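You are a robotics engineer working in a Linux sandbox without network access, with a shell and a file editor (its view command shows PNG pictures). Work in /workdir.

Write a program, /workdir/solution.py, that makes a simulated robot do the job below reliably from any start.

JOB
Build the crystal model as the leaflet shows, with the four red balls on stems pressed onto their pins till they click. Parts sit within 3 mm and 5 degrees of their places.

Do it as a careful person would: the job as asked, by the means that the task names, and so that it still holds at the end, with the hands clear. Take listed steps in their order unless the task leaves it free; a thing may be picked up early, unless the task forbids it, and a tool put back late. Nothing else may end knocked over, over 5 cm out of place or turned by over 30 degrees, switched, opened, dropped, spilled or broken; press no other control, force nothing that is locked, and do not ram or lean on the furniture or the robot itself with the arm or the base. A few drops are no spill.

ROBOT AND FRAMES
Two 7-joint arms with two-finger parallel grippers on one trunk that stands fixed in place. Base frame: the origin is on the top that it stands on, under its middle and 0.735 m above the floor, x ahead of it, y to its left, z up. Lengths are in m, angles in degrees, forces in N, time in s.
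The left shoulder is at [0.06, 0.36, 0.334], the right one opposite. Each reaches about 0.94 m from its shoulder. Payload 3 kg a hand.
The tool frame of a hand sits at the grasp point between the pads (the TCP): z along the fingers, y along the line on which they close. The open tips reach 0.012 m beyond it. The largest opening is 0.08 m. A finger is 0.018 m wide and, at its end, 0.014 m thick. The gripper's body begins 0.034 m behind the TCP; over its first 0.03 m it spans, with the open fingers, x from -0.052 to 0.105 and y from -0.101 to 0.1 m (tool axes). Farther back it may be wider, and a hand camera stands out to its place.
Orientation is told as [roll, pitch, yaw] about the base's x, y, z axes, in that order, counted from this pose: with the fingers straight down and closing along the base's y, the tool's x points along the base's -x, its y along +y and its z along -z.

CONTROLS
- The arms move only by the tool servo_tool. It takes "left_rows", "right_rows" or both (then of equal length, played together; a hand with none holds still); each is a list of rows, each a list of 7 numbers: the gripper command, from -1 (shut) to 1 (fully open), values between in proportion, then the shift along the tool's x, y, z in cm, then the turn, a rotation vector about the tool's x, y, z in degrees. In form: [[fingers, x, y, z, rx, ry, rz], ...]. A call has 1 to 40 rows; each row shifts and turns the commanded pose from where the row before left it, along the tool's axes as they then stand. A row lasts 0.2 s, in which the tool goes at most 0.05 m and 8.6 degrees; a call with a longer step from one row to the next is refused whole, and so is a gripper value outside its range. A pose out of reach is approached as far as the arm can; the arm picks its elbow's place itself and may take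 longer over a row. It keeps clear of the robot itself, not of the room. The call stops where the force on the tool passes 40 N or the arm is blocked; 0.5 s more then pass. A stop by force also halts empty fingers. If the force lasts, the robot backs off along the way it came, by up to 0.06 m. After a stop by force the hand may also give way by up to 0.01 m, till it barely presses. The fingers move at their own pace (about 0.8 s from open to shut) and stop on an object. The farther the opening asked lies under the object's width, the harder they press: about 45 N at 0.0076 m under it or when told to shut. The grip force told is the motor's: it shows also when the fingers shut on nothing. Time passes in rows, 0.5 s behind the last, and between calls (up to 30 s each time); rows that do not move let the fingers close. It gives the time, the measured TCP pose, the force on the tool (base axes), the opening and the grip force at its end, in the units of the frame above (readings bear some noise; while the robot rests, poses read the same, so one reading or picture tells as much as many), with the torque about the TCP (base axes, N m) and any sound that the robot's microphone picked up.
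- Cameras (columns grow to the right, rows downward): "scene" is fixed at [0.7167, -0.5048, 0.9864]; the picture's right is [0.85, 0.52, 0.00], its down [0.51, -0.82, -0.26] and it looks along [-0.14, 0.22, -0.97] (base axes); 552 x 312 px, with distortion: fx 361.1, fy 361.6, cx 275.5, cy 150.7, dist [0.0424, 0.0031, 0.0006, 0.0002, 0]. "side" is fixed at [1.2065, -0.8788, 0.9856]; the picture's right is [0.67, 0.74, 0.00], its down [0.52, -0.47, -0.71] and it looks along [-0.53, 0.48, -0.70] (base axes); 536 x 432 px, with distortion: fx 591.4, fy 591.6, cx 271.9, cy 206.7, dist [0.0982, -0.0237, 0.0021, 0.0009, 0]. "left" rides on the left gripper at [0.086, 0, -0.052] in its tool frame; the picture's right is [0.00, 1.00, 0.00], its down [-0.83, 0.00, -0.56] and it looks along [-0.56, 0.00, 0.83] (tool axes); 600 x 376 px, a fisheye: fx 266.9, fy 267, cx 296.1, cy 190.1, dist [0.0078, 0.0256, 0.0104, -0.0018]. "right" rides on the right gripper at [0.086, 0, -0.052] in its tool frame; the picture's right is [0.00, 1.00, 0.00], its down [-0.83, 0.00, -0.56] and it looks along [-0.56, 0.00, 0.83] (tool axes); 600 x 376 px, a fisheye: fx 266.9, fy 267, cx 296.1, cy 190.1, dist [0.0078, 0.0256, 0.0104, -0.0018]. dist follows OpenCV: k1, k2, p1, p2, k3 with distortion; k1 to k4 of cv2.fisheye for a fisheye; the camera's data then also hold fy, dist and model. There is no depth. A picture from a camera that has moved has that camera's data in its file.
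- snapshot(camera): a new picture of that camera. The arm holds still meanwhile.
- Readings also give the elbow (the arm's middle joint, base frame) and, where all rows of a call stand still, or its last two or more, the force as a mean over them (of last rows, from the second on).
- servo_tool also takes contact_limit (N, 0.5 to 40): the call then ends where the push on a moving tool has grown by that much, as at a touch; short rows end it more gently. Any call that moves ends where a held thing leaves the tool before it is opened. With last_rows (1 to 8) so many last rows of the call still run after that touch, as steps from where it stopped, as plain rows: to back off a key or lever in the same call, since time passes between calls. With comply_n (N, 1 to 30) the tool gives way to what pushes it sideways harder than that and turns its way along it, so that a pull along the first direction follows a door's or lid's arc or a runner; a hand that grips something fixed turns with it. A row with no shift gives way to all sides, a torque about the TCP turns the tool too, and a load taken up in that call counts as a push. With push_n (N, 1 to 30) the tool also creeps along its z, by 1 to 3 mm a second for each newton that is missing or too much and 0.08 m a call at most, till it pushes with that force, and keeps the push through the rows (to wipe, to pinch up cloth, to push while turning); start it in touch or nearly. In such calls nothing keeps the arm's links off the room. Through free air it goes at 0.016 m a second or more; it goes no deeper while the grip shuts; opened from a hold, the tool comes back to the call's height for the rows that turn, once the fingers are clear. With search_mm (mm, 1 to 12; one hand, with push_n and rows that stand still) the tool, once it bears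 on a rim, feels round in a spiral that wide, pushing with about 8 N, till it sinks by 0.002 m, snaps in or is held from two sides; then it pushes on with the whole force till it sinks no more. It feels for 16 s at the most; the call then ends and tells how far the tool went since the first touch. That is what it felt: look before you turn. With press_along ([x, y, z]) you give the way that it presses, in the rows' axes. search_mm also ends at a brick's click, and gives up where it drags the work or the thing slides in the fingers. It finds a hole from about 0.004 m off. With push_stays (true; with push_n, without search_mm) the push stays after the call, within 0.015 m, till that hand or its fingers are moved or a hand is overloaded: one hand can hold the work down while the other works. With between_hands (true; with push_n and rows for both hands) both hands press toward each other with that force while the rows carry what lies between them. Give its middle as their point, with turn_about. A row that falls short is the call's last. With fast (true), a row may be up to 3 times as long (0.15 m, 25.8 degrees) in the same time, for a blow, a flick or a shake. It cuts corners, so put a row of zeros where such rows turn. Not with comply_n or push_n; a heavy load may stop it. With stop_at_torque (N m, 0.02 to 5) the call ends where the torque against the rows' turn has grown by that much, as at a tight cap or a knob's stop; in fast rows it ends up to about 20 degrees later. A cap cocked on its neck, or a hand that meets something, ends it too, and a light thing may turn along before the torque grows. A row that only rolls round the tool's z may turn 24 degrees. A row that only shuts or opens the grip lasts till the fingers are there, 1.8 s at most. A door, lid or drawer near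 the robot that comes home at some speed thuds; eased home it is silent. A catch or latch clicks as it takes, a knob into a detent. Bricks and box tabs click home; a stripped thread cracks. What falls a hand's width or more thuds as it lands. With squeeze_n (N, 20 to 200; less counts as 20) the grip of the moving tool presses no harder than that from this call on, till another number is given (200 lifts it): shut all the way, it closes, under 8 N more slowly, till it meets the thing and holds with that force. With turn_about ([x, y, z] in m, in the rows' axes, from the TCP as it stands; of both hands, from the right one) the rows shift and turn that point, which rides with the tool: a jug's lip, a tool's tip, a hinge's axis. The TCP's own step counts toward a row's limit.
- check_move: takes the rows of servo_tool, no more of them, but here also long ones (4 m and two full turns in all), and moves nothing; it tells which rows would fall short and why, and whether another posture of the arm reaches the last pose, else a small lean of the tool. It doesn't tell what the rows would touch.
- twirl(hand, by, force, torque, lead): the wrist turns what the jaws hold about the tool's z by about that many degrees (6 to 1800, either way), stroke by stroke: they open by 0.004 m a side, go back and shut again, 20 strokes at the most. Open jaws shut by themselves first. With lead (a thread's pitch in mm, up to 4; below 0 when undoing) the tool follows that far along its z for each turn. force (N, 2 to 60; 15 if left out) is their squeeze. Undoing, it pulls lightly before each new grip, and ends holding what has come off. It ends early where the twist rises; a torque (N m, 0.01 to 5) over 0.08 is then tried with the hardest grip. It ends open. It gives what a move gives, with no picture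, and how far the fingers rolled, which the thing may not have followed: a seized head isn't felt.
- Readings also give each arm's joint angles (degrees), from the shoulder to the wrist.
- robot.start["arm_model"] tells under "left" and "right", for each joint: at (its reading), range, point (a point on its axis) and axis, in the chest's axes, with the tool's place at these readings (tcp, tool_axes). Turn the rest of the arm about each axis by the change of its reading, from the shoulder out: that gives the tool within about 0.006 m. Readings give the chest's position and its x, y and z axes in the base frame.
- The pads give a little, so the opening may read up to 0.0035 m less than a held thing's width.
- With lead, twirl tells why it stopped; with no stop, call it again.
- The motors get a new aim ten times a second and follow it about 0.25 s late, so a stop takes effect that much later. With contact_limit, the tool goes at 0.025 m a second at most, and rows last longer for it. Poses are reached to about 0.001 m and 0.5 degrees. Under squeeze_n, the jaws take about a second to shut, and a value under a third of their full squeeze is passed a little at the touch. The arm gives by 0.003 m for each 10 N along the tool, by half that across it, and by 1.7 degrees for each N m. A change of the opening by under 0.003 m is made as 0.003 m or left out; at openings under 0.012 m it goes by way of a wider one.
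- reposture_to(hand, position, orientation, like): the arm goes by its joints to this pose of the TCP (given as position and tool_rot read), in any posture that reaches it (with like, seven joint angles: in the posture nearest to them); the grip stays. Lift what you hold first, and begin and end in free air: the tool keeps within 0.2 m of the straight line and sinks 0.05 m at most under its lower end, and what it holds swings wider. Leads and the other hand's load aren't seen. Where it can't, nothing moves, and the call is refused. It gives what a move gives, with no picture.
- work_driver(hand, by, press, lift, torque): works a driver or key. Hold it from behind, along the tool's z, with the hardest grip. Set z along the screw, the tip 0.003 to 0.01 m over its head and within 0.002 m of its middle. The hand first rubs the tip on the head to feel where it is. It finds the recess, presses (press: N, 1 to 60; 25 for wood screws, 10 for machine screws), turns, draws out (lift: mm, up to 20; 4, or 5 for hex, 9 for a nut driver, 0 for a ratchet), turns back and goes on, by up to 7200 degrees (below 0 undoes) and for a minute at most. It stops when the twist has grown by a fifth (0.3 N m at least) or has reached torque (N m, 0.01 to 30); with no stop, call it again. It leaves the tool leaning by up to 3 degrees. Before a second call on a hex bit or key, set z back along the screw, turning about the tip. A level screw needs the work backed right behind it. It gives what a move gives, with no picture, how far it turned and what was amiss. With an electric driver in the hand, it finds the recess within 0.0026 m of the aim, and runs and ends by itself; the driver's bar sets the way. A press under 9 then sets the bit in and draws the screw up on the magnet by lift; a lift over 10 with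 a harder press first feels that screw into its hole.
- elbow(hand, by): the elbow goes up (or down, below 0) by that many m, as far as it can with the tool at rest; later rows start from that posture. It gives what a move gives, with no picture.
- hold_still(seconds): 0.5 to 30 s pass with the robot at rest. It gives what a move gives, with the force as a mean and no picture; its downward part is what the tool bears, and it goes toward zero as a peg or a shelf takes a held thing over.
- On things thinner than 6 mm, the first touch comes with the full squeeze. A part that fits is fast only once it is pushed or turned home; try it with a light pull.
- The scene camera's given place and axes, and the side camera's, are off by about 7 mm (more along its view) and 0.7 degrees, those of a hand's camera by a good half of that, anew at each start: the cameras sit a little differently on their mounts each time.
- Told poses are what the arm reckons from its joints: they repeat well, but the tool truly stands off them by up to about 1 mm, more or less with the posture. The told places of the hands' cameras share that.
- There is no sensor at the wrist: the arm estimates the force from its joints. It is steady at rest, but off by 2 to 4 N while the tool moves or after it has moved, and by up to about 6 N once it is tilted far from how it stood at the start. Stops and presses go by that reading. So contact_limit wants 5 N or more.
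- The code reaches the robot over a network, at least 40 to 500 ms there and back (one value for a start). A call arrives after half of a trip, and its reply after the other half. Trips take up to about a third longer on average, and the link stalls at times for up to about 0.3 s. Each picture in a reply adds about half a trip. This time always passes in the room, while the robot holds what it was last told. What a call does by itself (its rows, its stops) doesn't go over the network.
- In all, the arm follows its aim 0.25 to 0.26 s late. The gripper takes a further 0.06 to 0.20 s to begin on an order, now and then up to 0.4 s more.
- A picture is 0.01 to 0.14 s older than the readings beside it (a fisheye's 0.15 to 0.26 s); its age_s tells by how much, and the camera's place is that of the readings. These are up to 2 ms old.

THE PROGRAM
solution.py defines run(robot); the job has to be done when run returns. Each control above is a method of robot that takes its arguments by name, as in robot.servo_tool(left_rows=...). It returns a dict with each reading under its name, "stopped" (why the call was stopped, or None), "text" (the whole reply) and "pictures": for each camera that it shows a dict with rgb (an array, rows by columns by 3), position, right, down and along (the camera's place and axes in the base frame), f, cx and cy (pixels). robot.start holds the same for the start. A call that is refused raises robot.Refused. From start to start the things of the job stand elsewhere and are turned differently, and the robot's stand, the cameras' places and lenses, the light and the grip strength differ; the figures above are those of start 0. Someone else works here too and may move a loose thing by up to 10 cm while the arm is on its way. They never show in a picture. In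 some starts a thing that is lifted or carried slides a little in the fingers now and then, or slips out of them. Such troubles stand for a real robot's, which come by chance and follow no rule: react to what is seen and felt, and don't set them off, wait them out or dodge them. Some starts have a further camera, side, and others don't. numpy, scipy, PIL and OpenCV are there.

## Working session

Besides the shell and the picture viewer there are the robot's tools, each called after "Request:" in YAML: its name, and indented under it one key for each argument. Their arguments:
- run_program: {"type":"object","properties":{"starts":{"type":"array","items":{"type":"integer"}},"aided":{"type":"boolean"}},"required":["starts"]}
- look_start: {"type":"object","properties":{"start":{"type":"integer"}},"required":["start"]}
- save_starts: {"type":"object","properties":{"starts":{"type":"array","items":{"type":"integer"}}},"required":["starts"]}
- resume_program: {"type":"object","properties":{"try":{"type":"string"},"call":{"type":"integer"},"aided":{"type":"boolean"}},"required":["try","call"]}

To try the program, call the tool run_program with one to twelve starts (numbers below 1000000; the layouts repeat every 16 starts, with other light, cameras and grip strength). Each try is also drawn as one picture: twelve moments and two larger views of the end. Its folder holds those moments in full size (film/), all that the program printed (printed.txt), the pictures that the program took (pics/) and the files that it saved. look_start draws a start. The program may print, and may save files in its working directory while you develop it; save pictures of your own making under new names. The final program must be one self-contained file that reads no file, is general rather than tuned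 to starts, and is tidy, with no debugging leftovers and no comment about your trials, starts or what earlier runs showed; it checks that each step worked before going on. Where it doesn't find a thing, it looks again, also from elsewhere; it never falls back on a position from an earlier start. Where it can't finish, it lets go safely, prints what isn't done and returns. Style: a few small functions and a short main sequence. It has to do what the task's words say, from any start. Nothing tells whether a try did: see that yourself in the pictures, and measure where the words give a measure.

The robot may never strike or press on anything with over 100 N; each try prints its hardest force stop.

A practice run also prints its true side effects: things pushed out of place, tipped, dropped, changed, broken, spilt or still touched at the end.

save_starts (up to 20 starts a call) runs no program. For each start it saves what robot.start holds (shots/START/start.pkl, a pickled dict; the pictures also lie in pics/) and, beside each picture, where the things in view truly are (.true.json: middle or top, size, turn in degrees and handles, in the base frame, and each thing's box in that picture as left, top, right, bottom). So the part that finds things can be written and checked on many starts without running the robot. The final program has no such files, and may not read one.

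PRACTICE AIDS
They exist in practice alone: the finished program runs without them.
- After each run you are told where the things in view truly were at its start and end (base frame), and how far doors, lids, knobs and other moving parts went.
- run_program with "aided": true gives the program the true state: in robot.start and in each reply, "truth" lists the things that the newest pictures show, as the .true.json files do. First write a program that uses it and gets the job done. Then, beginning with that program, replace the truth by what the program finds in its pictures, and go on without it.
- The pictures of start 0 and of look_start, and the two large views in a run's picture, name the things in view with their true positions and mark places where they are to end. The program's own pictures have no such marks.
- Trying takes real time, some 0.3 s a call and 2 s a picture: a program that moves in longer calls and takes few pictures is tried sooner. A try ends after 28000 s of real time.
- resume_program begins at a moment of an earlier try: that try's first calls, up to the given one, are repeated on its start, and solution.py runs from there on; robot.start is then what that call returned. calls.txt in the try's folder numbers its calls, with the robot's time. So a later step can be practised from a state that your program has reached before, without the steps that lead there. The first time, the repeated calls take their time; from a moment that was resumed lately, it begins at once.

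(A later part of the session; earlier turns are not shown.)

```bash
cd /workdir && wc -l src/*.py && cat src/a_head.py src/b_vision.py
```

```text
  163 src/a_head.py
  217 src/b_vision.py
  309 src/c_find.py
  278 src/d_plan.py
  119 src/e_hand.py
  307 src/f_job.py
   19 src/z_dev.py
 1412 total
"""Builds the crystal model of the leaflet with the right arm, guided by that hand's camera.

Lengths are in metres. A tool pose is (x, y, z, yaw, tilt, roll), in degrees: the hand, pointing down, is tilted
about the line on which its fingers close, then rolled, then turned by the yaw.
"""
import heapq
import itertools
from collections import namedtuple
from dataclasses import dataclass, field, replace
from functools import partial

import cv2
import numpy as np
from scipy import ndimage
from scipy.optimize import least_squares
from scipy.spatial.transform import Rotation

# ---------------------------------------------------------------- the kit

PLATE_HALF, PLATE_TOP, TRAY_TOP, PEG_TOP = 0.090, 0.020, 0.008, 0.016
ROD_RADIUS, TUBE_RADIUS, STALK_RADIUS, BORE_RADIUS = 0.003, 0.00695, 0.0066, 0.004

# A part's origin is where it is gripped. Its ball's centre, its top and its foot count from there along its axis.
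Kind = namedtuple('Kind', 'name colour radius centre top foot width')
GREEN = Kind('green ball', 'green', 0.0208, 0.0, 0.019, -0.019, 0.041)
RED = Kind('red ball', 'red', 0.01585, 0.0, 0.0135, -0.0135, 0.031)
BLUE = Kind('blue ball', 'blue', 0.0171, -0.0315, 0.010, -0.073, 0.014)
STEM = Kind('red ball on a stem', 'red', 0.01585, 0.0, 0.0155, -0.074, 0.031)
TUBE = Kind('spacer tube', 'white', 0.0, 0.0, 0.014, -0.058, 0.014)
LONG_KINDS = (BLUE, STEM, TUBE)

# A post is a rod or pin of the base plate: its place on the plate and the height of its tip.
Post = namedtuple('Post', 'x y tip')
CENTRE = [Post(0.0, 0.0, 0.1645)]
CORNERS = [Post(0.055 * x, 0.055 * y, 0.170) for x, y in ((-1, 1), (1, 1), (-1, -1), (1, -1))]
PINS = [Post(0.055 * x, 0.055 * y, 0.034) for x, y in ((0, 1), (-1, 0), (1, 0), (0, -1))]

# The leaflet's steps, in order: which part goes on which post, and the height at which its origin ends.
Slot = namedtuple('Slot', 'kind post height')
STEPS = [(RED, CENTRE, 0.041), (GREEN, CORNERS, 0.041), (BLUE, CENTRE, 0.1275), (STEM, PINS, 0.096),
         (TUBE, CORNERS, 0.118), (RED, CENTRE, 0.151), (GREEN, CORNERS, 0.151)]
SLOTS = [Slot(kind, post, height) for kind, posts, height in STEPS for post in posts]


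class Setback(Exception):
    """A step did not go as planned."""


# ---------------------------------------------------------------- geometry

UP = np.array([0.0, 0.0, 1.0])
DOWN = np.diag([-1.0, 1.0, -1.0])


def length(v):
    return np.linalg.norm(v, axis=-1)


def unit(v):
    return v / (length(v)[..., None] + 1e-12)


def around(axis, count):
    """Unit vectors evenly spread round the axis."""
    u = unit(np.cross(axis, [0.31, 0.87, 0.39]))
    angle = np.linspace(0, 2 * np.pi, count, endpoint=False)[:, None]
    return np.cos(angle) * u + np.sin(angle) * np.cross(axis, u)


def all_ways(count):
    """Unit vectors evenly spread over the sphere."""
    z, angle = np.linspace(-1, 1, count), np.arange(count) * np.pi * (3 - np.sqrt(5))
    return np.c_[np.sqrt(1 - z ** 2) * np.cos(angle), np.sqrt(1 - z ** 2) * np.sin(angle), z]


def on_plate(plate, x, y, z):
    """Base-frame points for coordinates on the plate, whose pose is (x, y, angle in radians)."""
    c, s = np.cos(plate[2]), np.sin(plate[2])
    return np.stack(np.broadcast_arrays(plate[0] + c * x - s * y, plate[1] + s * x + c * y, z), -1)


def wrapped(yaw, near=55):
    """The yaw within half a turn of another one, by default of the middle of the wrist's range."""
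    return (yaw - near + 180) % 360 + near - 180


def turn_of(pose):
    return Rotation.from_euler('yxz', pose[[4, 5, 3]], degrees=True)


def pose_of(place, turn, near=55):
    x, y, z = turn.as_matrix().T
    yaw, tilt, roll = np.degrees(np.arctan2([-y[0], -x[2], y[2]], [y[1], z[2], length(y[:2])]))
    return np.r_[place, wrapped(yaw, near), tilt, roll]


def frame(pose):
    """The tool's axes, as columns."""
    return turn_of(pose).as_matrix() @ DOWN


def at_height(pose, z):
    return np.r_[pose[:2], z, pose[3:]]


def waypoints(poses, step, turn):
    """Poses along the straight pieces between the given ones, no more than a step and a turn apart."""
    way = [poses[0]]
    for goal in poses[1:]:
        change = goal - way[-1]
        count = int(max(length(change[:3]) / step, abs(change[3:]).sum() / turn)) + 1
        way.extend(np.linspace(way[-1], goal, count + 1)[1:])
    return way


@dataclass(eq=False)
class Part:
    kind: Kind
    at: np.ndarray
    axis: np.ndarray

    @property
    def standing(self):
        return self.axis[2] == 1

    def point(self, height):
        return self.at + np.multiply.outer(height, self.axis)

    def middle(self):
        return self.point((self.kind.top + self.kind.foot) / 2)

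    def displaced(self, shift, lean):
        return Part(self.kind, self.at + shift, unit(self.axis + lean))

    def flipped(self):
        """The same part, described from its other end."""
        return Part(self.kind, self.point(self.kind.top + self.kind.foot), -self.axis)

    def in_tool(self, pose):
        return Part(self.kind, (self.at - pose[:3]) @ frame(pose), self.axis @ frame(pose))

    def in_room(self, pose):
        return Part(self.kind, pose[:3] + frame(pose) @ self.at, frame(pose) @ self.axis)

    def spheres(self):
        """Rows of centre and radius that fill the part."""
        kind = self.kind
        shaft = self.point(np.linspace(kind.foot + TUBE_RADIUS, kind.top - TUBE_RADIUS, 12))
        return np.vstack([sized(shaft, TUBE_RADIUS), sized(self.point(kind.centre), kind.radius)])

    def lowest(self):
        return (self.spheres() @ [0, 0, 1, -1]).min()

    def overlaps(self, other):
        mine, theirs = self.spheres(), other.spheres()
        return (length(mine[:, None, :3] - theirs[:, :3]) < 0.6 * (mine[:, 3:] + theirs[:, 3])).any()


def sized(points, radius):
    points = np.reshape(points, (-1, 3))
    return np.c_[points, np.broadcast_to(radius, len(points))]


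# ---------------------------------------------------------------- pictures and outline fitting

# Channel mixes that are high inside a thing and low outside it. White parts have none: any edge counts.
CONTRAST = {'green': (-0.5, 1, -0.5), 'red': (1, -1.6, 0.6), 'blue': (-0.5, -0.5, 1), 'dark': (-0.3, -0.4, -0.3)}
# Channel mixes that tell a bore or a shaft from what lies beside it.
SHADES = {'dark': (-0.5, -0.5, 0), 'blue': (-0.5, -0.5, 1), 'white': (0, 0, 1)}
# How far a part that rests on something may be from where it was seen before.
LEVEL_SHIFT = (0.003, 0.003, 1e-4)


class View:
    """A picture of the hand's fisheye camera. The mount is the shift and turn of the camera from its told seat."""

    def __init__(self, picture, mount):
        self.picture = picture
        self.rgb = picture['rgb'].astype(np.float32)
        self.light = 255 * (self.rgb / 255) ** 1.4
        self.focal = np.array([picture['f'], picture['fy']])
        self.middle = np.array([picture['cx'], picture['cy']])
        self.told = Rotation.from_matrix(np.array([picture[k] for k in ('right', 'down', 'along')]).T).as_matrix()
        self.seat(mount)

    def seat(self, mount):
        self.eye = self.picture['position'] + self.told @ mount[:3]
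        self.axes = self.told @ Rotation.from_rotvec(mount[3:]).as_matrix()

    def stretch(self, angle):
        return np.polyval([*self.picture['dist'][::-1], 1], angle ** 2)

    def pixel(self, points):
        local = (points - self.eye) @ self.axes
        angle = np.minimum(np.arctan2(length(local[..., :2]), local[..., 2]), 1.5)[..., None]
        return self.middle + self.focal * unit(local[..., :2]) * angle * self.stretch(angle)

    def ray(self, pixels):
        flat = (pixels - self.middle) / self.focal
        angle = radius = length(flat)[..., None]
        for _ in range(8):
            angle = radius / self.stretch(angle)
        return np.concatenate([unit(flat) * np.sin(angle), np.cos(angle)], -1) @ self.axes.T

    def shows(self, pixels):
        """Whether pixels lie in the lens's circle and above the strip that the gripper's body covers."""
        rows, columns = self.rgb.shape[:2]
        inside = (pixels > 3).all(-1) & (pixels < [columns - 4, rows - 14]).all(-1)
        return inside & (length((pixels - self.middle) / self.focal) < 1.1)

    def mask(self, colour):
        r, g, b = np.moveaxis(cv2.GaussianBlur(self.rgb, (0, 0), 0.6), -1, 0)
        return {'green': (g > 1.3 * r + 4) & (g > 1.15 * b + 4),
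                'red': (r > 1.6 * g + 8) & (r > 1.5 * b) & (g < 1.5 * b + 12),
                'blue': (b > 1.3 * g + 6) & (b > 1.5 * r)}[colour]


def sample(image, pixels):
    if image.ndim == 3:
        return np.stack([sample(image[..., k], pixels) for k in range(3)], -1)
    return ndimage.map_coordinates(image, [pixels[..., 1], pixels[..., 0]], order=1, mode='nearest')


# An outline is a list of pieces: points, outward normals, which of the points can be seen, and the colour inside.

def ball_outline(kind, centre, eye):
    sight = unit(centre - eye)
    normals = around(sight, 48)
    sine = min(kind.radius / length(centre - eye), 0.9)
    points = centre + kind.radius * (normals * np.sqrt(1 - sine ** 2) - sight * sine)
    return points, normals, np.ones(48, bool), kind.colour


def shaft_outline(spine, radius, eye, colour='white'):
    axis = unit(spine[1] - spine[0])
    side = np.cross(axis, spine[0] - eye)
    sine = min(radius / (length(side) + 1e-9), 0.9)
    inward, outward = sine * np.cross(axis, unit(side)), np.sqrt(1 - sine ** 2) * unit(side)
    normals = np.repeat([inward + outward, inward - outward], len(spine), axis=0)
    return np.vstack([spine, spine]) + radius * normals, normals, np.full(len(normals), sine < 0.7), colour


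def end_outline(part, height, eye):
    """The half of a shaft's rim that stands against the background."""
    normals = around(part.axis, 24)
    points = part.point(height) + TUBE_RADIUS * normals
    facing = np.sign(height) * (eye - points) @ part.axis > 0
    near = (unit(eye - points) * normals).sum(1) > 0
    return points, normals, facing != near, 'blue' if part.kind is BLUE else 'white'


def bore_outline(part, height, eye):
    normals = around(part.axis, 16)
    points = part.point(height) + BORE_RADIUS * normals
    return points, normals, np.sign(height) * unit(eye - points) @ part.axis > 0.3, 'dark'


def part_outline(part, eye):
    kind, centre = part.kind, part.point(part.kind.centre)
    if kind is STEM:
        stalk = part.point(np.linspace(kind.foot + 0.002, -0.02, 12))
        pieces = [shaft_outline(stalk, STALK_RADIUS, eye), end_outline(part, kind.foot, eye)]
    else:
        pieces = [bore_outline(part, kind.top, eye), bore_outline(part, kind.foot, eye)]
    if kind in (TUBE, BLUE):
        shaft = part.point(np.linspace(kind.foot + 0.002, kind.top - 0.002, 12))
        pieces += [shaft_outline(shaft, TUBE_RADIUS, eye, kind.colour),
                   end_outline(part, kind.top, eye), end_outline(part, kind.foot, eye)]
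    if kind is TUBE:
        return pieces
    for points, _, seen, colour in pieces:
        sight = unit(points - eye)
        behind = (((points - centre) * sight).sum(1) > 0) | (colour == kind.colour)
        seen &= ~(behind & (length(np.cross(centre - eye, sight)) < kind.radius))
    return pieces + [ball_outline(kind, centre, eye)]


def plate_outline(plate, eye):
    """The plate's upper edges, where they stand against the table, and its rods."""
    pieces = []
    run = np.linspace(-0.92, 0.92, 32) * PLATE_HALF
    for x, y in ((1, 0), (0, 1), (-1, 0), (0, -1)):
        normal = on_plate((0, 0, plate[2]), x, y, 0.0)
        seen = (eye[:2] - plate[:2]) @ normal[:2] < PLATE_HALF
        points = on_plate(plate, x * PLATE_HALF + y * run, y * PLATE_HALF + x * run, PLATE_TOP)
        pieces.append((points, np.tile(normal, (32, 1)), np.full(32, seen), 'dark'))
    for post in CENTRE + CORNERS:
        spine = on_plate(plate, post.x, post.y, np.linspace(0.05, post.tip - 0.003, 14))
        pieces.append(shaft_outline(spine, ROD_RADIUS, eye))
    return pieces


def unhidden(outline, eye, spheres):
    """The outline less the points that lie in or behind the spheres."""
    for points, _, seen, _ in outline:
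        sights, towards = unit(points - eye), spheres[:, :3] - eye
        nearest = np.clip(sights @ towards.T, 0, length(points - eye)[:, None])
        seen &= (length(towards - nearest[..., None] * sights[:, None]) > spheres[:, 3] + 0.001).all(1)
    return outline


def edge_profiles(view, piece, reach):
    """Edge strength along the picture normals of an outline piece, out to `reach` pixels either way."""
    points, normals, seen, colour = piece
    pixels = view.pixel(points)
    ways = unit(view.pixel(points + 1e-4 * normals) - pixels)
    steps = np.arange(-reach - 1.25, reach + 1.3, 0.5)
    colours = sample(view.light, pixels[:, None] + ways[:, None] * steps[:, None])
    change = colours[:, :-3] - colours[:, 3:]
    strength = change @ CONTRAST[colour] if colour in CONTRAST and reach > 2 else length(change) * 0.6
    return pixels, ways, seen & view.shows(pixels), strength / (colours.mean((1, 2))[:, None] + 45)


def find_edges(view, outline, reach):
    """For each outline point: the nearest strong edge, its normal, whether there is one, and whether it is in view."""
    found = []
    for piece in outline:
        pixels, ways, seen, strength = edge_profiles(view, piece, reach)
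        offsets = (np.arange(strength.shape[1]) - (strength.shape[1] - 1) / 2) * 0.5
        best = (strength * (1 - 0.4 * (offsets / reach) ** 2))[:, 1:-1].argmax(1) + 1
        left, peak, right = (strength[np.arange(len(best)), best + k] for k in (-1, 0, 1))
        shift = offsets[best] + 0.25 * np.clip((right - left) / np.maximum(2 * peak - left - right, 1e-6), -2, 2)
        sharp = (peak > 0.045) & (peak > 0.97 * np.maximum(left, right))
        found.append((pixels + ways * shift[:, None], ways, seen & sharp, seen))
    return [np.concatenate(column) for column in zip(*found)]


def edge_errors(view, outline, edges):
    targets, ways, found, _ = edges
    return ((view.pixel(np.concatenate([piece[0] for piece in outline])) - targets) * ways).sum(1)[found]


def fit_outline(outline_of, start, spread, views, reaches, cover=np.zeros((0, 4))):
    """Moves the parameters until the outline lies on the pictures' edges. Gives them and the share that does."""
    values = np.array(start, float)
    for reach in reaches:
        edges = [find_edges(view, unhidden(outline_of(values, view.eye), view.eye, cover), reach) for view in views]

        def errors(x):
            return [edge_errors(view, outline_of(x, view.eye), e) for view, e in zip(views, edges)]

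        def costs(x):
            pixels = np.concatenate(errors(x))
            return np.r_[pixels / (1 + (4 * pixels / reach) ** 2) ** 0.45, (x - start) / spread]

        values = least_squares(costs, values, x_scale=spread, max_nfev=12).x
    close = sum((abs(error) < 1).sum() for error in errors(values))
    return values, close / max(sum(e[3].sum() for e in edges), 24)


def fit_part(part, views, shift, lean, reaches, axes=np.eye(3), **options):
    """The part where the pictures show it. Shift (along the axes) and lean tell how far it may be from the guess."""
    u, v = around(part.axis, 4)[:2]

    def posed(x):
        return part.displaced(axes @ x[:3], x[3] * u + x[4] * v)

    start, spread = np.zeros(5), np.r_[np.broadcast_to(shift, 3), lean, lean]
    values, share = fit_outline(lambda x, eye: part_outline(posed(x), eye), start, spread, views, reaches, **options)
    return posed(values), share


def fit_ball(kind, centre, views, reaches):
    return fit_outline(lambda x, eye: [ball_outline(kind, x, eye)], centre, np.full(3, 0.03), views, reaches)


def fit_plate(plate, views, reaches, **options):
    return fit_outline(plate_outline, plate, np.array([0.002, 0.002, 0.01]), views, reaches, **options)


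def fit_nearby(fit_from):
    """A fit from where the thing is expected or, if that one is poor, the best from some places round it."""
    best = fit_from(np.zeros(3))
    for shift in 0.004 * around(UP, 6) if best[1] < 0.6 else []:
        other = fit_from(shift)
        if other[1] > best[1] + 0.1: log('  ! nearby', best[1], other[1])  #DEV
        best = other if other[1] > best[1] + 0.1 else best
    return best
```

```bash
cd /workdir && cat src/c_find.py
```

```text
# ---------------------------------------------------------------- finding things

Leaflet = namedtuple('Leaflet', 'foot axes left right length')


def ball_sights(view, kind, least_share):
    """Centres of the balls of a kind that one picture shows, their distances judged by their size."""
    patches = ndimage.binary_fill_holes(view.mask(kind.colour)).astype(np.uint8)
    depth = cv2.distanceTransform(patches, cv2.DIST_L2, cv2.DIST_MASK_PRECISE)
    centres = []
    for row, column in np.argwhere((depth > 7) & (depth == ndimage.maximum_filter(depth, 15))):
        guess = view.eye + kind.radius * view.focal[0] / depth[row, column] * view.ray(np.array([column, row]))
        if -0.04 < guess[2] < 0.2 and all(length(guess - centre) > 0.015 for centre in centres):
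            centre, share = fit_ball(kind, guess, [view], (4, 2))
            if share > least_share:
                centres.append(centre)
    return centres


def gather(sights, within):
    """Groups of (view, point, ...) sights that agree on a place, the largest first."""
    groups = []
    while sights:
        group = max(([b for b in sights if length(a[1] - b[1]) < within] for a in sights), key=len)
        groups.append(group)
        sights = [a for a in sights if not any(a is b for b in group)]
    return [group for group in groups if len(group) > 1]


def calibrate(views):
    """The camera's true seat on the hand: the one for which all pictures agree about the standing balls."""
    sights = []
    for kind in (GREEN, RED, STEM):
        height = TRAY_TOP - kind.foot
        for view in views:
            for centre in ball_sights(view, kind, 0.85):
                ray = unit(centre - view.eye)
                if abs(centre[2] - height) < 0.02:
                    sights.append((view, view.eye + ray * (height - view.eye[2]) / ray[2], ray @ view.axes))
    groups = gather(sights, 0.025)
    if len(groups) < 5:
        raise Setback('too few balls are in sight to check the camera by')
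    start = np.r_[np.zeros(6), np.ravel([group[0][1] for group in groups])]
    spread = np.r_[[0.005] * 3, [0.01] * 3, [0.05, 0.05, 0.0004] * len(groups)]

    def errors(x):
        for view in views:
            view.seat(x[:6])
        misses = [(unit(place - view.eye) @ view.axes - ray) / 0.0015
                  for place, group in zip(x[6:].reshape(-1, 3), groups) for view, _, ray in group]
        return np.concatenate([*misses, (x - start) / spread])

    best = least_squares(errors, start, loss='soft_l1', x_scale=0.001).x
    log('calib', len(sights), len(groups), best[:3] * 1000, np.degrees(best[3:6]), np.median(length(errors(best)[:-len(best)].reshape(-1, 3))) * 1.5)  #DEV
    return best[:6]


def find_balls(views, kind):
    """Centres of all balls of a kind's colour and size that several pictures agree on."""
    centres = []
    for group in gather([(view, centre) for view in views for centre in ball_sights(view, kind, 0.45)], 0.015):
        centre, share = fit_ball(kind, np.median([c for _, c in group], axis=0), [view for view, _ in group], (4, 2))
        if share > 0.5 and centre[2] > 0.003 and all(length(centre - other) > 0.02 for other in centres):
            centres.append(centre)
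    return centres


def table_grid(height, cell):
    """Points on a level plane over the part of the table that the arm works on."""
    x, y = np.meshgrid(np.arange(0.05, 1.1, cell), np.arange(-0.6, 0.1, cell))
    return np.stack([x, y, np.full_like(x, height)], -1)


def seen_from_above(view, image, grid):
    """The image laid on the grid, and where that is seen steeply enough to be of use."""
    pixels = view.pixel(grid)
    return sample(image, pixels), view.shows(pixels) & (unit(view.eye - grid)[..., 2] > 0.65)


def looking_down_on(views, point):
    return [view for view in views if unit(view.eye - point)[2] > 0.65] or views


def find_plate(views):
    """The pose of the dark square plate."""
    cell = 0.003
    grid = table_grid(PLATE_TOP, cell)
    dark, count = np.zeros(grid.shape[:2]), np.full(grid.shape[:2], 1e-6)
    for view in views:
        red, seen = seen_from_above(view, view.rgb[..., 0], grid)
        dark += seen * (red < 0.62 * np.percentile(view.rgb[..., 0], 85))
        count += seen
    x, y = np.meshgrid(*[np.arange(-48, 49) * cell] * 2)
    guesses = []
    for angle in np.radians(np.arange(-44, 46, 2)):
        size = abs(on_plate((0, 0, -angle), x, y, 0.0)).max(-1)
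        inner, rim = size < PLATE_HALF, abs(size - PLATE_HALF - 0.007) < 0.007
        score = cv2.filter2D(dark / count, -1, inner / inner.sum() - rim / rim.sum())
        guesses.append((score.max(), *grid.reshape(-1, 3)[score.argmax(), :2], angle))
    plate, share = fit_plate(np.array(max(guesses)[1:]), views, (8, 4, 2))
    log('plate', plate[:2] * 1000, np.degrees(plate[2]), share)  #DEV
    if share < 0.3:
        raise Setback('the base plate is not in sight')
    return plate


def find_standing_tubes(views):
    """Upright tubes, by the dark bore in the white ring of their tops."""
    grid = table_grid(TRAY_TOP + TUBE.top - TUBE.foot, 0.001)
    ring = cv2.circle(np.zeros((13, 13), np.uint8), (6, 6), 5, 1)
    score = np.zeros(grid.shape[:2])
    for view in views:
        light, seen = seen_from_above(view, view.rgb.min(-1), grid)
        rim = cv2.erode(light, ring)
        score += seen * cv2.dilate(np.maximum(rim - light, 0) / (rim + 60), np.ones((3, 3)))
    score = cv2.GaussianBlur(score, (0, 0), 1)
    tubes = []
    for place in grid[(score > 0.7) & (score == ndimage.maximum_filter(score, 15))]:
        guess = Part(TUBE, place - TUBE.top * UP, UP)
        tube, share = fit_part(guess, looking_down_on(views, place), (0.002, 0.002, 1e-5), 1e-4, (3, 2))
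        log('   tube', place * 1000, score[length(grid - place) < 1e-6], share)  #DEV
        if share > 0.4:
            tubes.append(Part(TUBE, tube.at, UP))
    return tubes


def white_bars(views, height):
    """Yields a score and a tube for each level bar at that height that is whiter than both of its sides."""
    x, y = np.meshgrid(*[np.arange(-20, 21) * 0.002] * 2)
    grid = table_grid(height, 0.002)
    lights, seen = np.swapaxes([seen_from_above(view, view.rgb[..., 2], grid) for view in views], 0, 1)
    white = np.log((lights * seen).sum(0) / (seen.sum(0) + 1e-6) + 40)
    usable = ndimage.minimum_filter(seen.sum(0), 21) > 1
    for angle in np.radians(np.arange(0, 180, 6)):
        along, across, _ = np.moveaxis(on_plate((0, 0, -angle), x, y, 0.0), -1, 0)
        strips = [(abs(along - a) < 0.011) & (abs(across - b) < 0.002)
                  for a in (-0.024, 0, 0.024) for b in (0, -0.01, 0.01)]
        means = np.reshape([cv2.filter2D(white, -1, strip / strip.sum()) for strip in strips], (3, 3, *white.shape))
        score = np.tanh(5 * (means[:, 0] - means[:, 1:].max(1))).mean(0) * usable
        axis = on_plate((0, 0, angle), 1, 0, 0.0)
        for row, column in np.argwhere((score > 0.15) & (score == ndimage.maximum_filter(score, 21))):
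            yield score[row, column], Part(TUBE, grid[row, column] - (TUBE.top + TUBE.foot) / 2 * axis, axis)


def find_lying_tubes(views):
    """Tubes on their sides, on the table, a tray or its pegs. The clearest come first."""
    guesses = [bar for top in (0, TRAY_TOP, PEG_TOP) for bar in white_bars(views, top + TUBE_RADIUS)]
    guesses.sort(key=lambda guess: -guess[0])
    fits = []
    while guesses and len(fits) < 16:
        guess = guesses[0][1]
        fits.append(fit_part(guess, looking_down_on(views, guess.at), 0.005, 0.1, (6, 4, 3, 2)))
        log('   lying', guesses[0][0], fits[-1][0].middle() * 1000, fits[-1][0].axis, fits[-1][1])  #DEV
        guesses = [other for other in guesses if length(other[1].middle()[:2] - guess.middle()[:2]) > 0.02]
    return [tube for tube, share in sorted(fits, key=lambda fit: -fit[1]) if share > 0.52]


def standing_out(view, colour, points, flanks):
    """By how much the points show more of the colour than all of their flanks do."""
    image, pixels = view.rgb @ SHADES[colour], view.pixel(points)
    outside = sample(image, view.pixel(flanks)).max(0)
    return np.clip((sample(image, pixels) - outside) / (abs(outside) + 40), 0, 0.4), view.shows(pixels)


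def axis_scores(view, kind, centre, axes):
    """How well a picture supports each axis for the part with that ball: by its dark bore, or by its shaft."""
    sight = unit(view.eye - centre)
    facing, side = axes @ sight, unit(np.cross(axes, sight))
    if kind in (GREEN, RED):
        ends, across = centre + kind.top * np.sign(facing)[:, None] * axes, np.cross(axes, side)
        contrast, seen = standing_out(view, 'dark', ends + 0.0022 * np.array([side, -side, across, -across]),
                                      ends + 0.006 * around(sight, 4)[:, None])
        return (seen * (contrast - 0.08)).mean(0) * np.clip(6 * abs(facing) - 1.8, 0, 1)
    heights = np.linspace(-0.025, -0.07, 6) if kind is STEM else np.array([-0.038, -0.03, -0.022, 0.022, 0.03, 0.038])
    spine = centre + heights[:, None, None] * axes
    flanks = np.array([spine + 0.01 * side, spine - 0.01 * side])
    contrast, seen = standing_out(view, 'blue' if kind is BLUE else 'white', spine, flanks)
    return (seen * np.minimum(contrast, 0.2)).mean(0) * (abs(facing) < 0.9)


def find_axis(views, kind, centre):
    """The part with that ball, turned the way that the pictures support best, and that support."""
    axes = all_ways(3000)
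    if kind in (STEM, BLUE):
        axes = axes[centre[2] + (kind.foot - kind.centre) * (axes[:, 2] if kind is STEM else abs(axes[:, 2])) > 0]
    scores = sum(axis_scores(view, kind, centre, axes) for view in views)
    best = axes[scores.argmax()]
    axis = unit(axes[(scores >= scores.max() - 0.15 * abs(scores.max())) & (axes @ best > 0.85)].mean(0))
    return fit_part(Part(kind, centre - kind.centre * axis, axis), views, 0.001, 0.1, (4, 3, 2))[0], scores.max()


def shows_bore(view, part):
    """Whether the part's top is darker in its middle than on its rim."""
    rings = part.point(part.kind.top) + np.multiply.outer([0.002, 0.0055], around(part.axis, 8))
    middle, rim = sample(view.rgb.max(-1), view.pixel(rings))
    return np.median(middle) < 0.75 * np.percentile(rim, 25)


def find_held(view, guess, axes):
    """The held part, which may have slid down or turned in the fingers since the guess. The axes are the tool's."""
    leans = np.outer((0, -0.08, 0.08) if guess.kind is STEM else 0, np.cross(guess.axis, axes[:, 1]))
    fits = [fit_part(guess.displaced(-slide * UP, lean), [view], (0.002, 0.001, 0.002), 0.02, (8, 4, 2), axes)
            for slide in (0, 0.005, 0.010, 0.015) for lean in leans]
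    part, _ = max(fits, key=lambda fit: fit[1] + 0.3 * shows_bore(view, fit[0]) + 0.22 * (fit is fits[0]))
    global SHARE; SHARE = _  #DEV
    if part is not fits[0][0]: log('  ! slid', (part.at - guess.at) * 1000, fits[0][1], SHARE)  #DEV
    if part.kind not in LONG_KINDS and not shows_bore(view, part):
        turned, support = find_axis([view], part.kind, part.at)
        if support > 0.22:
            log('  ! turned', support)  #DEV
            part = turned if turned.axis @ (view.eye - part.at) > 0 else turned.flipped()
    return part


def find_lean(views, guess, cover):
    """The held part as another camera sees it, and the share of its outline that fits."""
    leans = np.vstack([np.zeros(3), 0.08 * around(guess.axis, 6), 0.18 * around(guess.axis, 8)])
    return max((fit_part(guess.displaced(0, lean), views, 0.004, 0.1, (8, 4, 3, 2), cover=cover) for lean in leans),
               key=lambda fit: fit[1])


def matched_points(views):
    """Points in the room, from features that successive pictures share."""
    sift, points = cv2.SIFT_create(), []
    features = [(view, *sift.detectAndCompute(view.picture['rgb'], None)) for view in views]
    for (first, spots, marks), (second, other_spots, other_marks) in zip(features, features[1:]):
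        for match, rival in cv2.BFMatcher().knnMatch(marks, other_marks, k=2):
            if match.distance < 0.8 * rival.distance:
                one = first.ray(np.array(spots[match.queryIdx].pt))
                two = second.ray(np.array(other_spots[match.trainIdx].pt))
                ways = np.array([one, -two, unit(np.cross(one, two))]).T
                distance, _, miss = np.linalg.lstsq(ways, second.eye - first.eye, rcond=None)[0]
                if distance > 0.12 and abs(miss) < 0.003 and one @ two < 0.99:
                    points.append(first.eye + distance * one)
    return np.reshape(points, (-1, 3))


def find_leaflet(views, plate):
    """The leaning card near the plate: a point on its foot, its axes (along, up its slope, normal) and its extent."""
    points = matched_points(views)
    points = points[(length(points[:, :2] - plate[:2]) < 0.45) & (abs(points[:, 2] - 0.16) < 0.15)]
    best, random = [], np.random.default_rng(0)
    for _ in range(2000 if len(points) > 15 else 0):
        a, b, c = points[random.choice(len(points), 3, replace=False)]
        normal = unit(np.cross(b - a, c - a))
        inliers = points[abs((points - a) @ normal) < 0.003]
        if 0.2 < abs(normal[2]) < 0.85 and len(inliers) > len(best):
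            best = inliers
    if len(best) < 15:
        raise Setback('the leaflet is not in sight')
    middle = best.mean(0)
    normal = np.linalg.svd(best - middle)[2][2]
    normal *= np.sign(normal[2])
    along = unit(np.cross(UP, normal))
    slope = np.cross(normal, along)
    foot = middle - slope * middle[2] / slope[2]
    axes = np.array([along, slope, normal])
    sideways, upward, _ = axes @ (best - foot).T
    log('leaflet', len(best), foot, normal, sideways.min(), sideways.max(), upward.max())  #DEV
    return Leaflet(foot, axes, sideways.min() - 0.03, sideways.max() + 0.03, upward.max() + 0.03)


def on_leaflet(leaflet, point):
    """Whether the point is on or behind the card, as its printed balls are."""
    sideways, _, out = leaflet.axes @ (point - leaflet.foot)
    return leaflet.left < sideways < leaflet.right and out < 0.005


def identify(views, kind, centre):
    """The part that a ball belongs to. One that stands on a level top is set exactly upright."""
    near = [view for view in views if length(view.eye - centre) < 0.45] or views
    long_kind = {RED: STEM, BLUE: BLUE}.get(kind)
    if long_kind and centre[2] > long_kind.centre - long_kind.foot - 0.003:
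        part = Part(long_kind, centre - long_kind.centre * UP, UP)
    else:
        part, support = find_axis(near, kind, centre)
        if kind is RED:
            stem, rival = find_axis(near, STEM, centre)
            log('     red', support, rival)  #DEV
            part = stem if rival > max(2 * support, 0.15) else part
        part = part.flipped() if part.axis[2] < 0 and part.kind is not STEM else part
    log('  ', part.kind.name, centre * 1000, part.axis)  #DEV
    for top in (0, TRAY_TOP):
        if part.axis[2] > 0.97 and abs(part.point(part.kind.foot)[2] - top) < 0.003:
            return Part(part.kind, np.r_[centre[:2], top - part.kind.foot], UP)
    return part


def find_parts(views, leaflet, built):
    """All loose parts in sight, standing or fallen."""
    parts = list(built)

    def lacking(kind):
        return sum(part.kind is kind for part in parts) < sum(slot.kind is kind for slot in SLOTS)

    def keep(candidates):
        for part in candidates:
            if lacking(part.kind) and not on_leaflet(leaflet, part.middle()) and not any(map(part.overlaps, parts)):
                parts.append(part)

    for kind in (GREEN, RED, BLUE):
        keep(identify(views, kind, centre) for centre in find_balls(views, kind) if not on_leaflet(leaflet, centre)
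             and all(length(centre - part.point(part.kind.centre)) > 0.012 for part in built))
    keep(find_standing_tubes(views))
    if lacking(TUBE):
        keep(find_lying_tubes(views))
    return parts[len(built):]
```

```bash
cd /workdir && cat src/d_plan.py
```

```text
# ---------------------------------------------------------------- the arm's shape, and planning

SHOULDER = np.array([0.06, -0.36, 0.334])
UPPER_ARM, FOREARM, FOREARM_KINK = 0.3266, 0.3928, 0.212
LEAST_ROOM, AMPLE_ROOM = 0.003, 0.010
GRASP_PLAY, RELEASE_PLAY, HOVER = 0.016, 0.008, 0.06
# How the hand may lean from a part's axis when it takes it: tilt and roll.
LEANS = [(tilt, 0) for tilt in (0, 10, 20, 30, 35, 39, 42, 45, 50, 55, 60, 65, 70, 80, 90, 100, 110, 120,
                                -40, -50, -60, -75, -90, -105, -120)]
STEM_LEANS = LEANS + [(0, roll) for roll in (-30, -20, -15, -10, 10, 15, 20, 30)]
# By how much the hand may stop short of the best grip, and the cost of that.
SHORTFALLS = {0: 0, 0.003: 2, 0.006: 6, 0.009: 13, 0.011: 30}

# The hand's body, rear body, bracket, camera, strut, handle and last link: limits of x, y and z in the tool frame.
HAND_BOXES = np.array([[-22, 22, -104, 104, -50, -34], [-30, 30, -104, 104, -105, -50], [-52, -20, -17, 17, -81, -43],
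                       [76, 112, -14, 14, -82, -47], [25, 85, -8, 8, -96, -62], [-32, 32, -85, 0, -150, -110],
                       [-44, 44, -44, 44, -260, -105]]) / 1000
FINGER_BOXES = np.array([[-10, 10, 0, 15, -8, 12], [-10, 10, 0, 26, -34, -8]]) / 1000
CAMERA_SEAT = np.array([0.086, 0, -0.052])
# Spheres of the wrist and forearm: from the wrist back along the forearm, along its hinge, toward the hand; radius.
ARM_SPHERES = np.array([[0, 0, 0, 56], [0, 75, 0, 56], [0, 10, 45, 56], [60, 92, 0, 35], [100, 86, 0, 35],
                        [140, 80, 0, 35], [180, 50, 0, 50], [220, 0, 0, 60], [270, 0, 0, 60], [320, 0, 0, 60]]) / 1000
OWN_BASE = np.array([[*SHOULDER[:2], z, 0.0985 if z < 0.14 else 0.07] for z in np.arange(0.01, 0.38, 0.02)])


@dataclass
class Scene:
    """What is known about the table."""
    plate: np.ndarray
    leaflet: Leaflet
    loose: list
    pegs: np.ndarray
    built: list = field(default_factory=list)
    tried_grasps: list = field(default_factory=list)

    def seated(self, slot):
        return Part(slot.kind, on_plate(self.plate, slot.post.x, slot.post.y, slot.height), UP)

    def lies_on_plate(self, part):
        return length(part.middle()[:2] - self.plate[:2]) < PLATE_HALF * 1.3

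    def obstacles(self, without=None):
        """Rows of centre and radius that stand for everything the arm must not touch."""
        side, card = np.linspace(-PLATE_HALF, PLATE_HALF, 11), self.leaflet
        sideways, upward = np.meshgrid(np.arange(card.left, card.right, 0.018), np.arange(0, card.length, 0.018))
        rows = [OWN_BASE, sized(self.pegs - 0.002 * UP, 0.002),
                sized(on_plate(self.plate, *np.meshgrid(side, side), PLATE_TOP), 0.001),
                sized(card.foot + sideways[..., None] * card.axes[0] + upward[..., None] * card.axes[1], 0.004)]
        for post in CENTRE + CORNERS + PINS:
            heights = np.arange(post.tip - 0.002, PLATE_TOP, -0.006)
            rows.append(sized(on_plate(self.plate, post.x, post.y, heights), ROD_RADIUS))
        return np.vstack(rows + [self.part_spheres(without)])

    def part_spheres(self, without=None):
        parts = self.loose_but(without) + [self.seated(slot) for slot in self.built]
        return np.reshape([part.spheres() for part in parts], (-1, 4))

    def loose_for(self, slot):
        return [part for part in self.loose if part.kind is slot.kind]

    def loose_but(self, part):
        return [other for other in self.loose if not part or length(other.middle() - part.middle()) > 0.008]


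def heading(way):
    return np.degrees(np.arctan2(way[1], way[0]))


def azimuth(point):
    return heading(point[:3] - SHOULDER)


def arm_shape(pose):
    """With the elbow up: the wrist's and forearm's spheres, the reach to spare, and the angles of joints 1, 3, 5, 7."""
    x, y, z = frame(pose).T
    turns = np.radians(np.unique(np.clip(pose[3] - azimuth(pose) + np.arange(-120, 121, 2), -100, 196)))[:, None]
    links = -np.cos(turns) * x - np.sin(turns) * y
    wrists, hinges = pose[:3] - 0.207 * z - 0.088 * links, np.cross(links, z)
    spans, lines = length(wrists - SHOULDER), unit(wrists - SHOULDER)
    cosine = (FOREARM ** 2 + spans ** 2 - UPPER_ARM ** 2) / (2 * FOREARM * spans)
    bend = np.arccos(np.clip(cosine, -1, 1))[:, None] + FOREARM_KINK
    lefts = unit(np.cross(UP, lines))
    forearms = lines * np.cos(bend) - np.cross(lines, lefts) * np.sin(bend)
    facing = (hinges * lefts).sum(1)
    misfit = abs((forearms * hinges).sum(1)) + ((links * forearms).sum(1) < -0.3) + (facing < -0.3)
    k = (misfit - 0.02 * facing).argmin()
    centres = wrists[k] + ARM_SPHERES[:, :3] @ [-forearms[k], hinges[k], links[k]]
    spare = min(UPPER_ARM + FOREARM + 0.002 - spans[k], spans[k] - 0.213) if misfit[k] < 0.04 else -1
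    twist = np.arctan2(np.cross(lefts[k], hinges[k]) @ forearms[k], facing[k])
    return sized(centres, ARM_SPHERES[:, 3]), spare, [azimuth(wrists[k]), 0, *np.degrees([twist, -turns[k, 0]])]


def gap(spheres, others):
    return (length(others[:, None, :3] - spheres[:, :3]) - others[:, 3:] - spheres[:, 3]).min()


def room(pose, opening, obstacles, load=None, floor=TRAY_TOP):
    """The least distance that the hand, the arm and a carried part keep from the obstacles and from the reach's end."""
    spheres, spare, _ = arm_shape(pose)
    if spare < 0:
        return spare
    if load:
        spheres = np.vstack([spheres, load.in_room(pose).spheres()])
    fingers = FINGER_BOXES + np.array([0, 0, 1, 1, 0, 0]) * opening / 2
    boxes = np.vstack([HAND_BOXES, fingers, fingers * [1, 1, -1, -1, 1, 1]]).reshape(-1, 3, 2)
    middles, halves, axes = boxes.mean(2), np.ptp(boxes, axis=2) / 2, frame(pose)
    local = (obstacles[:, None, :3] - pose[:3]) @ axes
    hand = length(np.maximum(abs(local - middles) - halves, 0)) - obstacles[:, 3:]
    lowest = min((pose[2] + middles @ axes[2] - halves @ abs(axes[2])).min(), (spheres[:, 2] - spheres[:, 3]).min())
    return min(spare, hand.min(), gap(spheres, obstacles), lowest - floor + 0.003)


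def tightness(distance):
    """The cost of keeping only that distance."""
    return np.inf if distance < LEAST_ROOM else (400 * max(AMPLE_ROOM - distance, 0)) ** 2


def holding_upright(grip, place, yaw):
    """The tool pose that holds the gripped part upright with its origin at the place."""
    x, y, z = DOWN @ grip.axis
    pose = np.r_[0, 0, 0, wrapped(yaw), np.degrees([np.arctan2(-x, z), np.arcsin(y)])]
    return np.r_[place - frame(pose) @ grip.at, pose[3:]]


def entry_height(slot):
    """The height of a part's origin when its foot is just over the post's tip."""
    return slot.post.tip + 0.008 - slot.kind.foot


def plan_setting(scene, slot, grip, near_yaw):
    """The cost, the yaw and the height of the release for putting the gripped part on its post."""
    obstacles, place = scene.obstacles(), scene.seated(slot).at
    opening, threaded = slot.kind.width + RELEASE_PLAY, max(slot.height, slot.post.tip - 0.008)
    options = [(np.inf, 0.0, 0.0)]
    for yaw in np.degrees(scene.plate[2]) + np.arange(-90, 181, 15):
        def room_at(z):
            return room(holding_upright(grip, np.r_[place[:2], z], yaw), opening, obstacles)

        least = room_at(threaded)
        if least >= LEAST_ROOM:
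            least = min(least, *map(room_at, np.linspace(threaded, 0.2 - slot.kind.foot, 7)[1:]))
            release = threaded
            while release > slot.height and room_at(max(release - 0.005, slot.height)) >= min(least, 0.007):
                release = max(release - 0.005, slot.height)
            turning = 0.004 * abs(yaw - near_yaw) + 0.01 * abs(yaw - 60)
            options.append((tightness(least) + 30 * (release - slot.height) + turning, yaw, release))
    return min(options)


def grasp_options(part):
    """Tool poses for taking the part, each with a first cost. Some stop short of the part's origin or beside it."""
    outward, slant = azimuth(part.at), np.degrees(np.arccos(part.axis[2]))
    leaning = Rotation.from_euler('ZY', [outward if part.standing else heading(part.axis), slant], degrees=True)
    remoteness = 10 * abs(length(part.at[:2] - SHOULDER[:2]) - 0.5)
    lying_shaft = part.kind in (TUBE, BLUE) and slant > 60
    slides = (0, 0.011, 0.022) if lying_shaft and part.kind is TUBE else (0,)
    for spin, lean in itertools.product(range(0, 360, 15), STEM_LEANS if part.kind is STEM else LEANS):
        pose = pose_of(part.at, leaning * turn_of(np.r_[part.at, spin, lean]))
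        yaw, tilt, roll = pose[3:]
        if -91 < yaw - outward < 186 and -31 < tilt < 71 and abs(roll) < 35:
            back = 0.91 * UP if lying_shaft else frame(pose) @ [-0.42 * part.standing, 0, -0.91]
            awkwardness = np.abs([*lean, tilt, roll]) @ [0.05, 0.1, 0.05, 0.1] + 0.002 * abs(yaw - 45)
            for slide, (short, cost) in itertools.product(slides, SHORTFALLS.items()):
                yield remoteness + awkwardness + cost + 500 * slide, np.r_[part.point(-slide) + short * back, pose[3:]]


def grasp_room(pose, part, obstacles):
    """The room that the open hand has on its way down to the pose."""
    floor = TRAY_TOP if part.lowest() > 0.001 else 0
    opening, least = part.kind.width + GRASP_PLAY, 1
    for lift in (0, 0.015, 0.035, HOVER, 0.1, 0.15):
        if least >= LEAST_ROOM:
            least = min(least, room(at_height(pose, pose[2] + lift), opening, obstacles, floor=floor))
    return least


def grip_cost(scene, slot, grip):
    """What it takes to get the gripped part on its post: at once, after standing it up, or after laying it down."""
    tilt = holding_upright(grip, np.zeros(3), 0)[4]
    return min(plan_setting(scene, slot, grip, 45)[0], 40 if -31 < tilt < 91 else 80)


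def plan_grasps(scene, slot, parts):
    """Yields the ways to take one of the parts, each as that part and a tool pose.

    Parts that have fallen on the plate come first, and grips that don't suit the slot last.
    """
    parts = parts + [part.flipped() for part in parts if part.axis[2] < 0.9 and part.kind is not STEM]
    options = [(cost - 50 * scene.lies_on_plate(part), part, pose)
               for part in parts for cost, pose in grasp_options(part)]
    queue = sorted((cost, order, False) for order, (cost, _, _) in enumerate(options))
    obstacles, settings = {part: scene.obstacles(part) for part in parts}, {}
    while queue:
        cost, order, checked = heapq.heappop(queue)
        _, part, pose = options[order]
        if checked:
            log('  plan', slot.kind.name, part.at * 1000, pose[3:], 'short', length(part.at - pose[:3]) * 1000, 'cost', cost, 'room', 1000 * grasp_room(pose, part, obstacles[part]), part.axis if part.axis[2] < 1 else '')  #DEV
            yield part, pose
            continue
        cost += tightness(grasp_room(pose, part, obstacles[part]))
        if np.isfinite(cost):
            grip = part.in_tool(pose)
            key = tuple(np.round(np.r_[grip.at * 10, grip.axis], 2))
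            if key not in settings:
                settings[key] = grip_cost(scene, slot, grip)
            repeats = sum(length(pose[:3] - other[:3]) < 0.002 and length(pose[3:] - other[3:]) < 20
                          for other in scene.tried_grasps)
            heapq.heappush(queue, (cost + settings[key] + 8 * repeats, order, True))


def in_the_way(scene, slot):
    """The fewest other parts that have to be set aside before a fallen part for the slot can be taken."""
    wanted = scene.loose_for(slot)
    if any(part.standing for part in wanted) or next(plan_grasps(scene, slot, wanted), None):
        return []
    grasps = itertools.islice(plan_grasps(replace(scene, loose=wanted), slot, wanted), 40)
    return min(([other for other in scene.loose_but(part) if grasp_room(pose, part, other.spheres()) < LEAST_ROOM]
                for part, pose in grasps), key=len, default=[])


def parking_options(grip, spot):
    """Tool poses that set the gripped part down at a spot, each with a first cost.

    Upright is best. Failing that, a ball is turned part of the way, and a long part is laid so that it can be
    taken again the right way round.
    """
    place = np.r_[spot, TRAY_TOP - grip.kind.foot]
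    for yaw in azimuth(place) + np.arange(-90, 181, 30):
        upright = holding_upright(grip, place, yaw)
        for share in (1,) if grip.kind in LONG_KINDS else np.arange(1, 0.2, -0.08):
            pose = upright * [1, 1, 1, 1, share, share]
            yield 0.3 * length(pose - upright), np.r_[place - frame(pose) @ grip.at, pose[3:]]
        if grip.kind in LONG_KINDS:
            pose = np.r_[0, 0, 0, upright[3], upright[4] - np.copysign(90, upright[4]), 0]
            laid = grip.in_room(pose)
            pose[:3] = np.r_[spot - laid.middle()[:2], TRAY_TOP + 0.002 - laid.lowest()]
            yield 100 + 0.1 * abs(wrapped(heading(-laid.axis) - azimuth(place)) - 55), pose


def plan_parking(scene, grip):
    """A pose that sets the gripped part down on a tray, between two pegs and away from parts that have fallen."""
    obstacles, options = scene.obstacles(), []
    spots = [(a + b)[:2] / 2 for a, b in itertools.combinations(scene.pegs, 2) if 0.06 < length(a - b) < 0.11]
    for spot in spots:
        remoteness = 30 * abs(length(spot - SHOULDER[:2]) - 0.5) + 900 * (spot[1] - scene.plate[1]) ** 2
        crowding = 50 * any(length(part.at[:2] - spot) < 0.2 for part in scene.loose if not part.standing)
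        options += [(remoteness + crowding + cost, pose) for cost, pose in parking_options(grip, spot)]
    best = (np.inf, None)
    for cost, pose in sorted(options, key=lambda option: option[0]):
        if cost < best[0]:
            part = grip.in_room(pose)
            cost += tightness(min(grasp_room(pose, part, obstacles), gap(part.spheres(), obstacles)))
            best = (cost, pose) if cost < best[0] else best
    if best[1] is None:
        raise Setback(f'there is no room to put the {grip.kind.name} down')
    log('  ! parking', best[0], best[1][:3] * 1000, best[1][3:], grip.in_room(best[1]).axis)  #DEV
    return best[1]


def turning_place(pose):
    """The pose moved to a distance from the shoulder at which the hand can turn freely."""
    out = pose[:2] - SHOULDER[:2]
    return np.r_[SHOULDER[:2] + unit(out) * np.clip(length(out), 0.36, 0.72), pose[2:]]


def route(scene, start, goal, opening, load=None, lowest=0.21):
    """Poses that lead up from the start, across by the clearest way and down to the goal."""
    obstacles, options, corners = scene.obstacles(), [], (start, turning_place(start), turning_place(goal), goal)
    for height in lowest + np.arange(0, 0.16, 0.03):
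        first, second, third, last = (at_height(pose, height) for pose in corners)
        halfway = (second + third) / 2
        for way in ([first, second, third, last], [first, second, np.r_[halfway[:4], 20, 0], third, last]):
            rooms = np.array([room(pose, opening, obstacles, load) for pose in waypoints(way, 0.025, 12)])
            options.append((np.square(np.clip(0.018 - rooms, 0, 0.03)).sum() + 2e-4 * height, len(options), way))
            if rooms.min() > 0.018:
                return way + [goal]
    log('    route', min(options)[0] * 1e6, min(options)[1])  #DEV
    return min(options)[2] + [goal]
```

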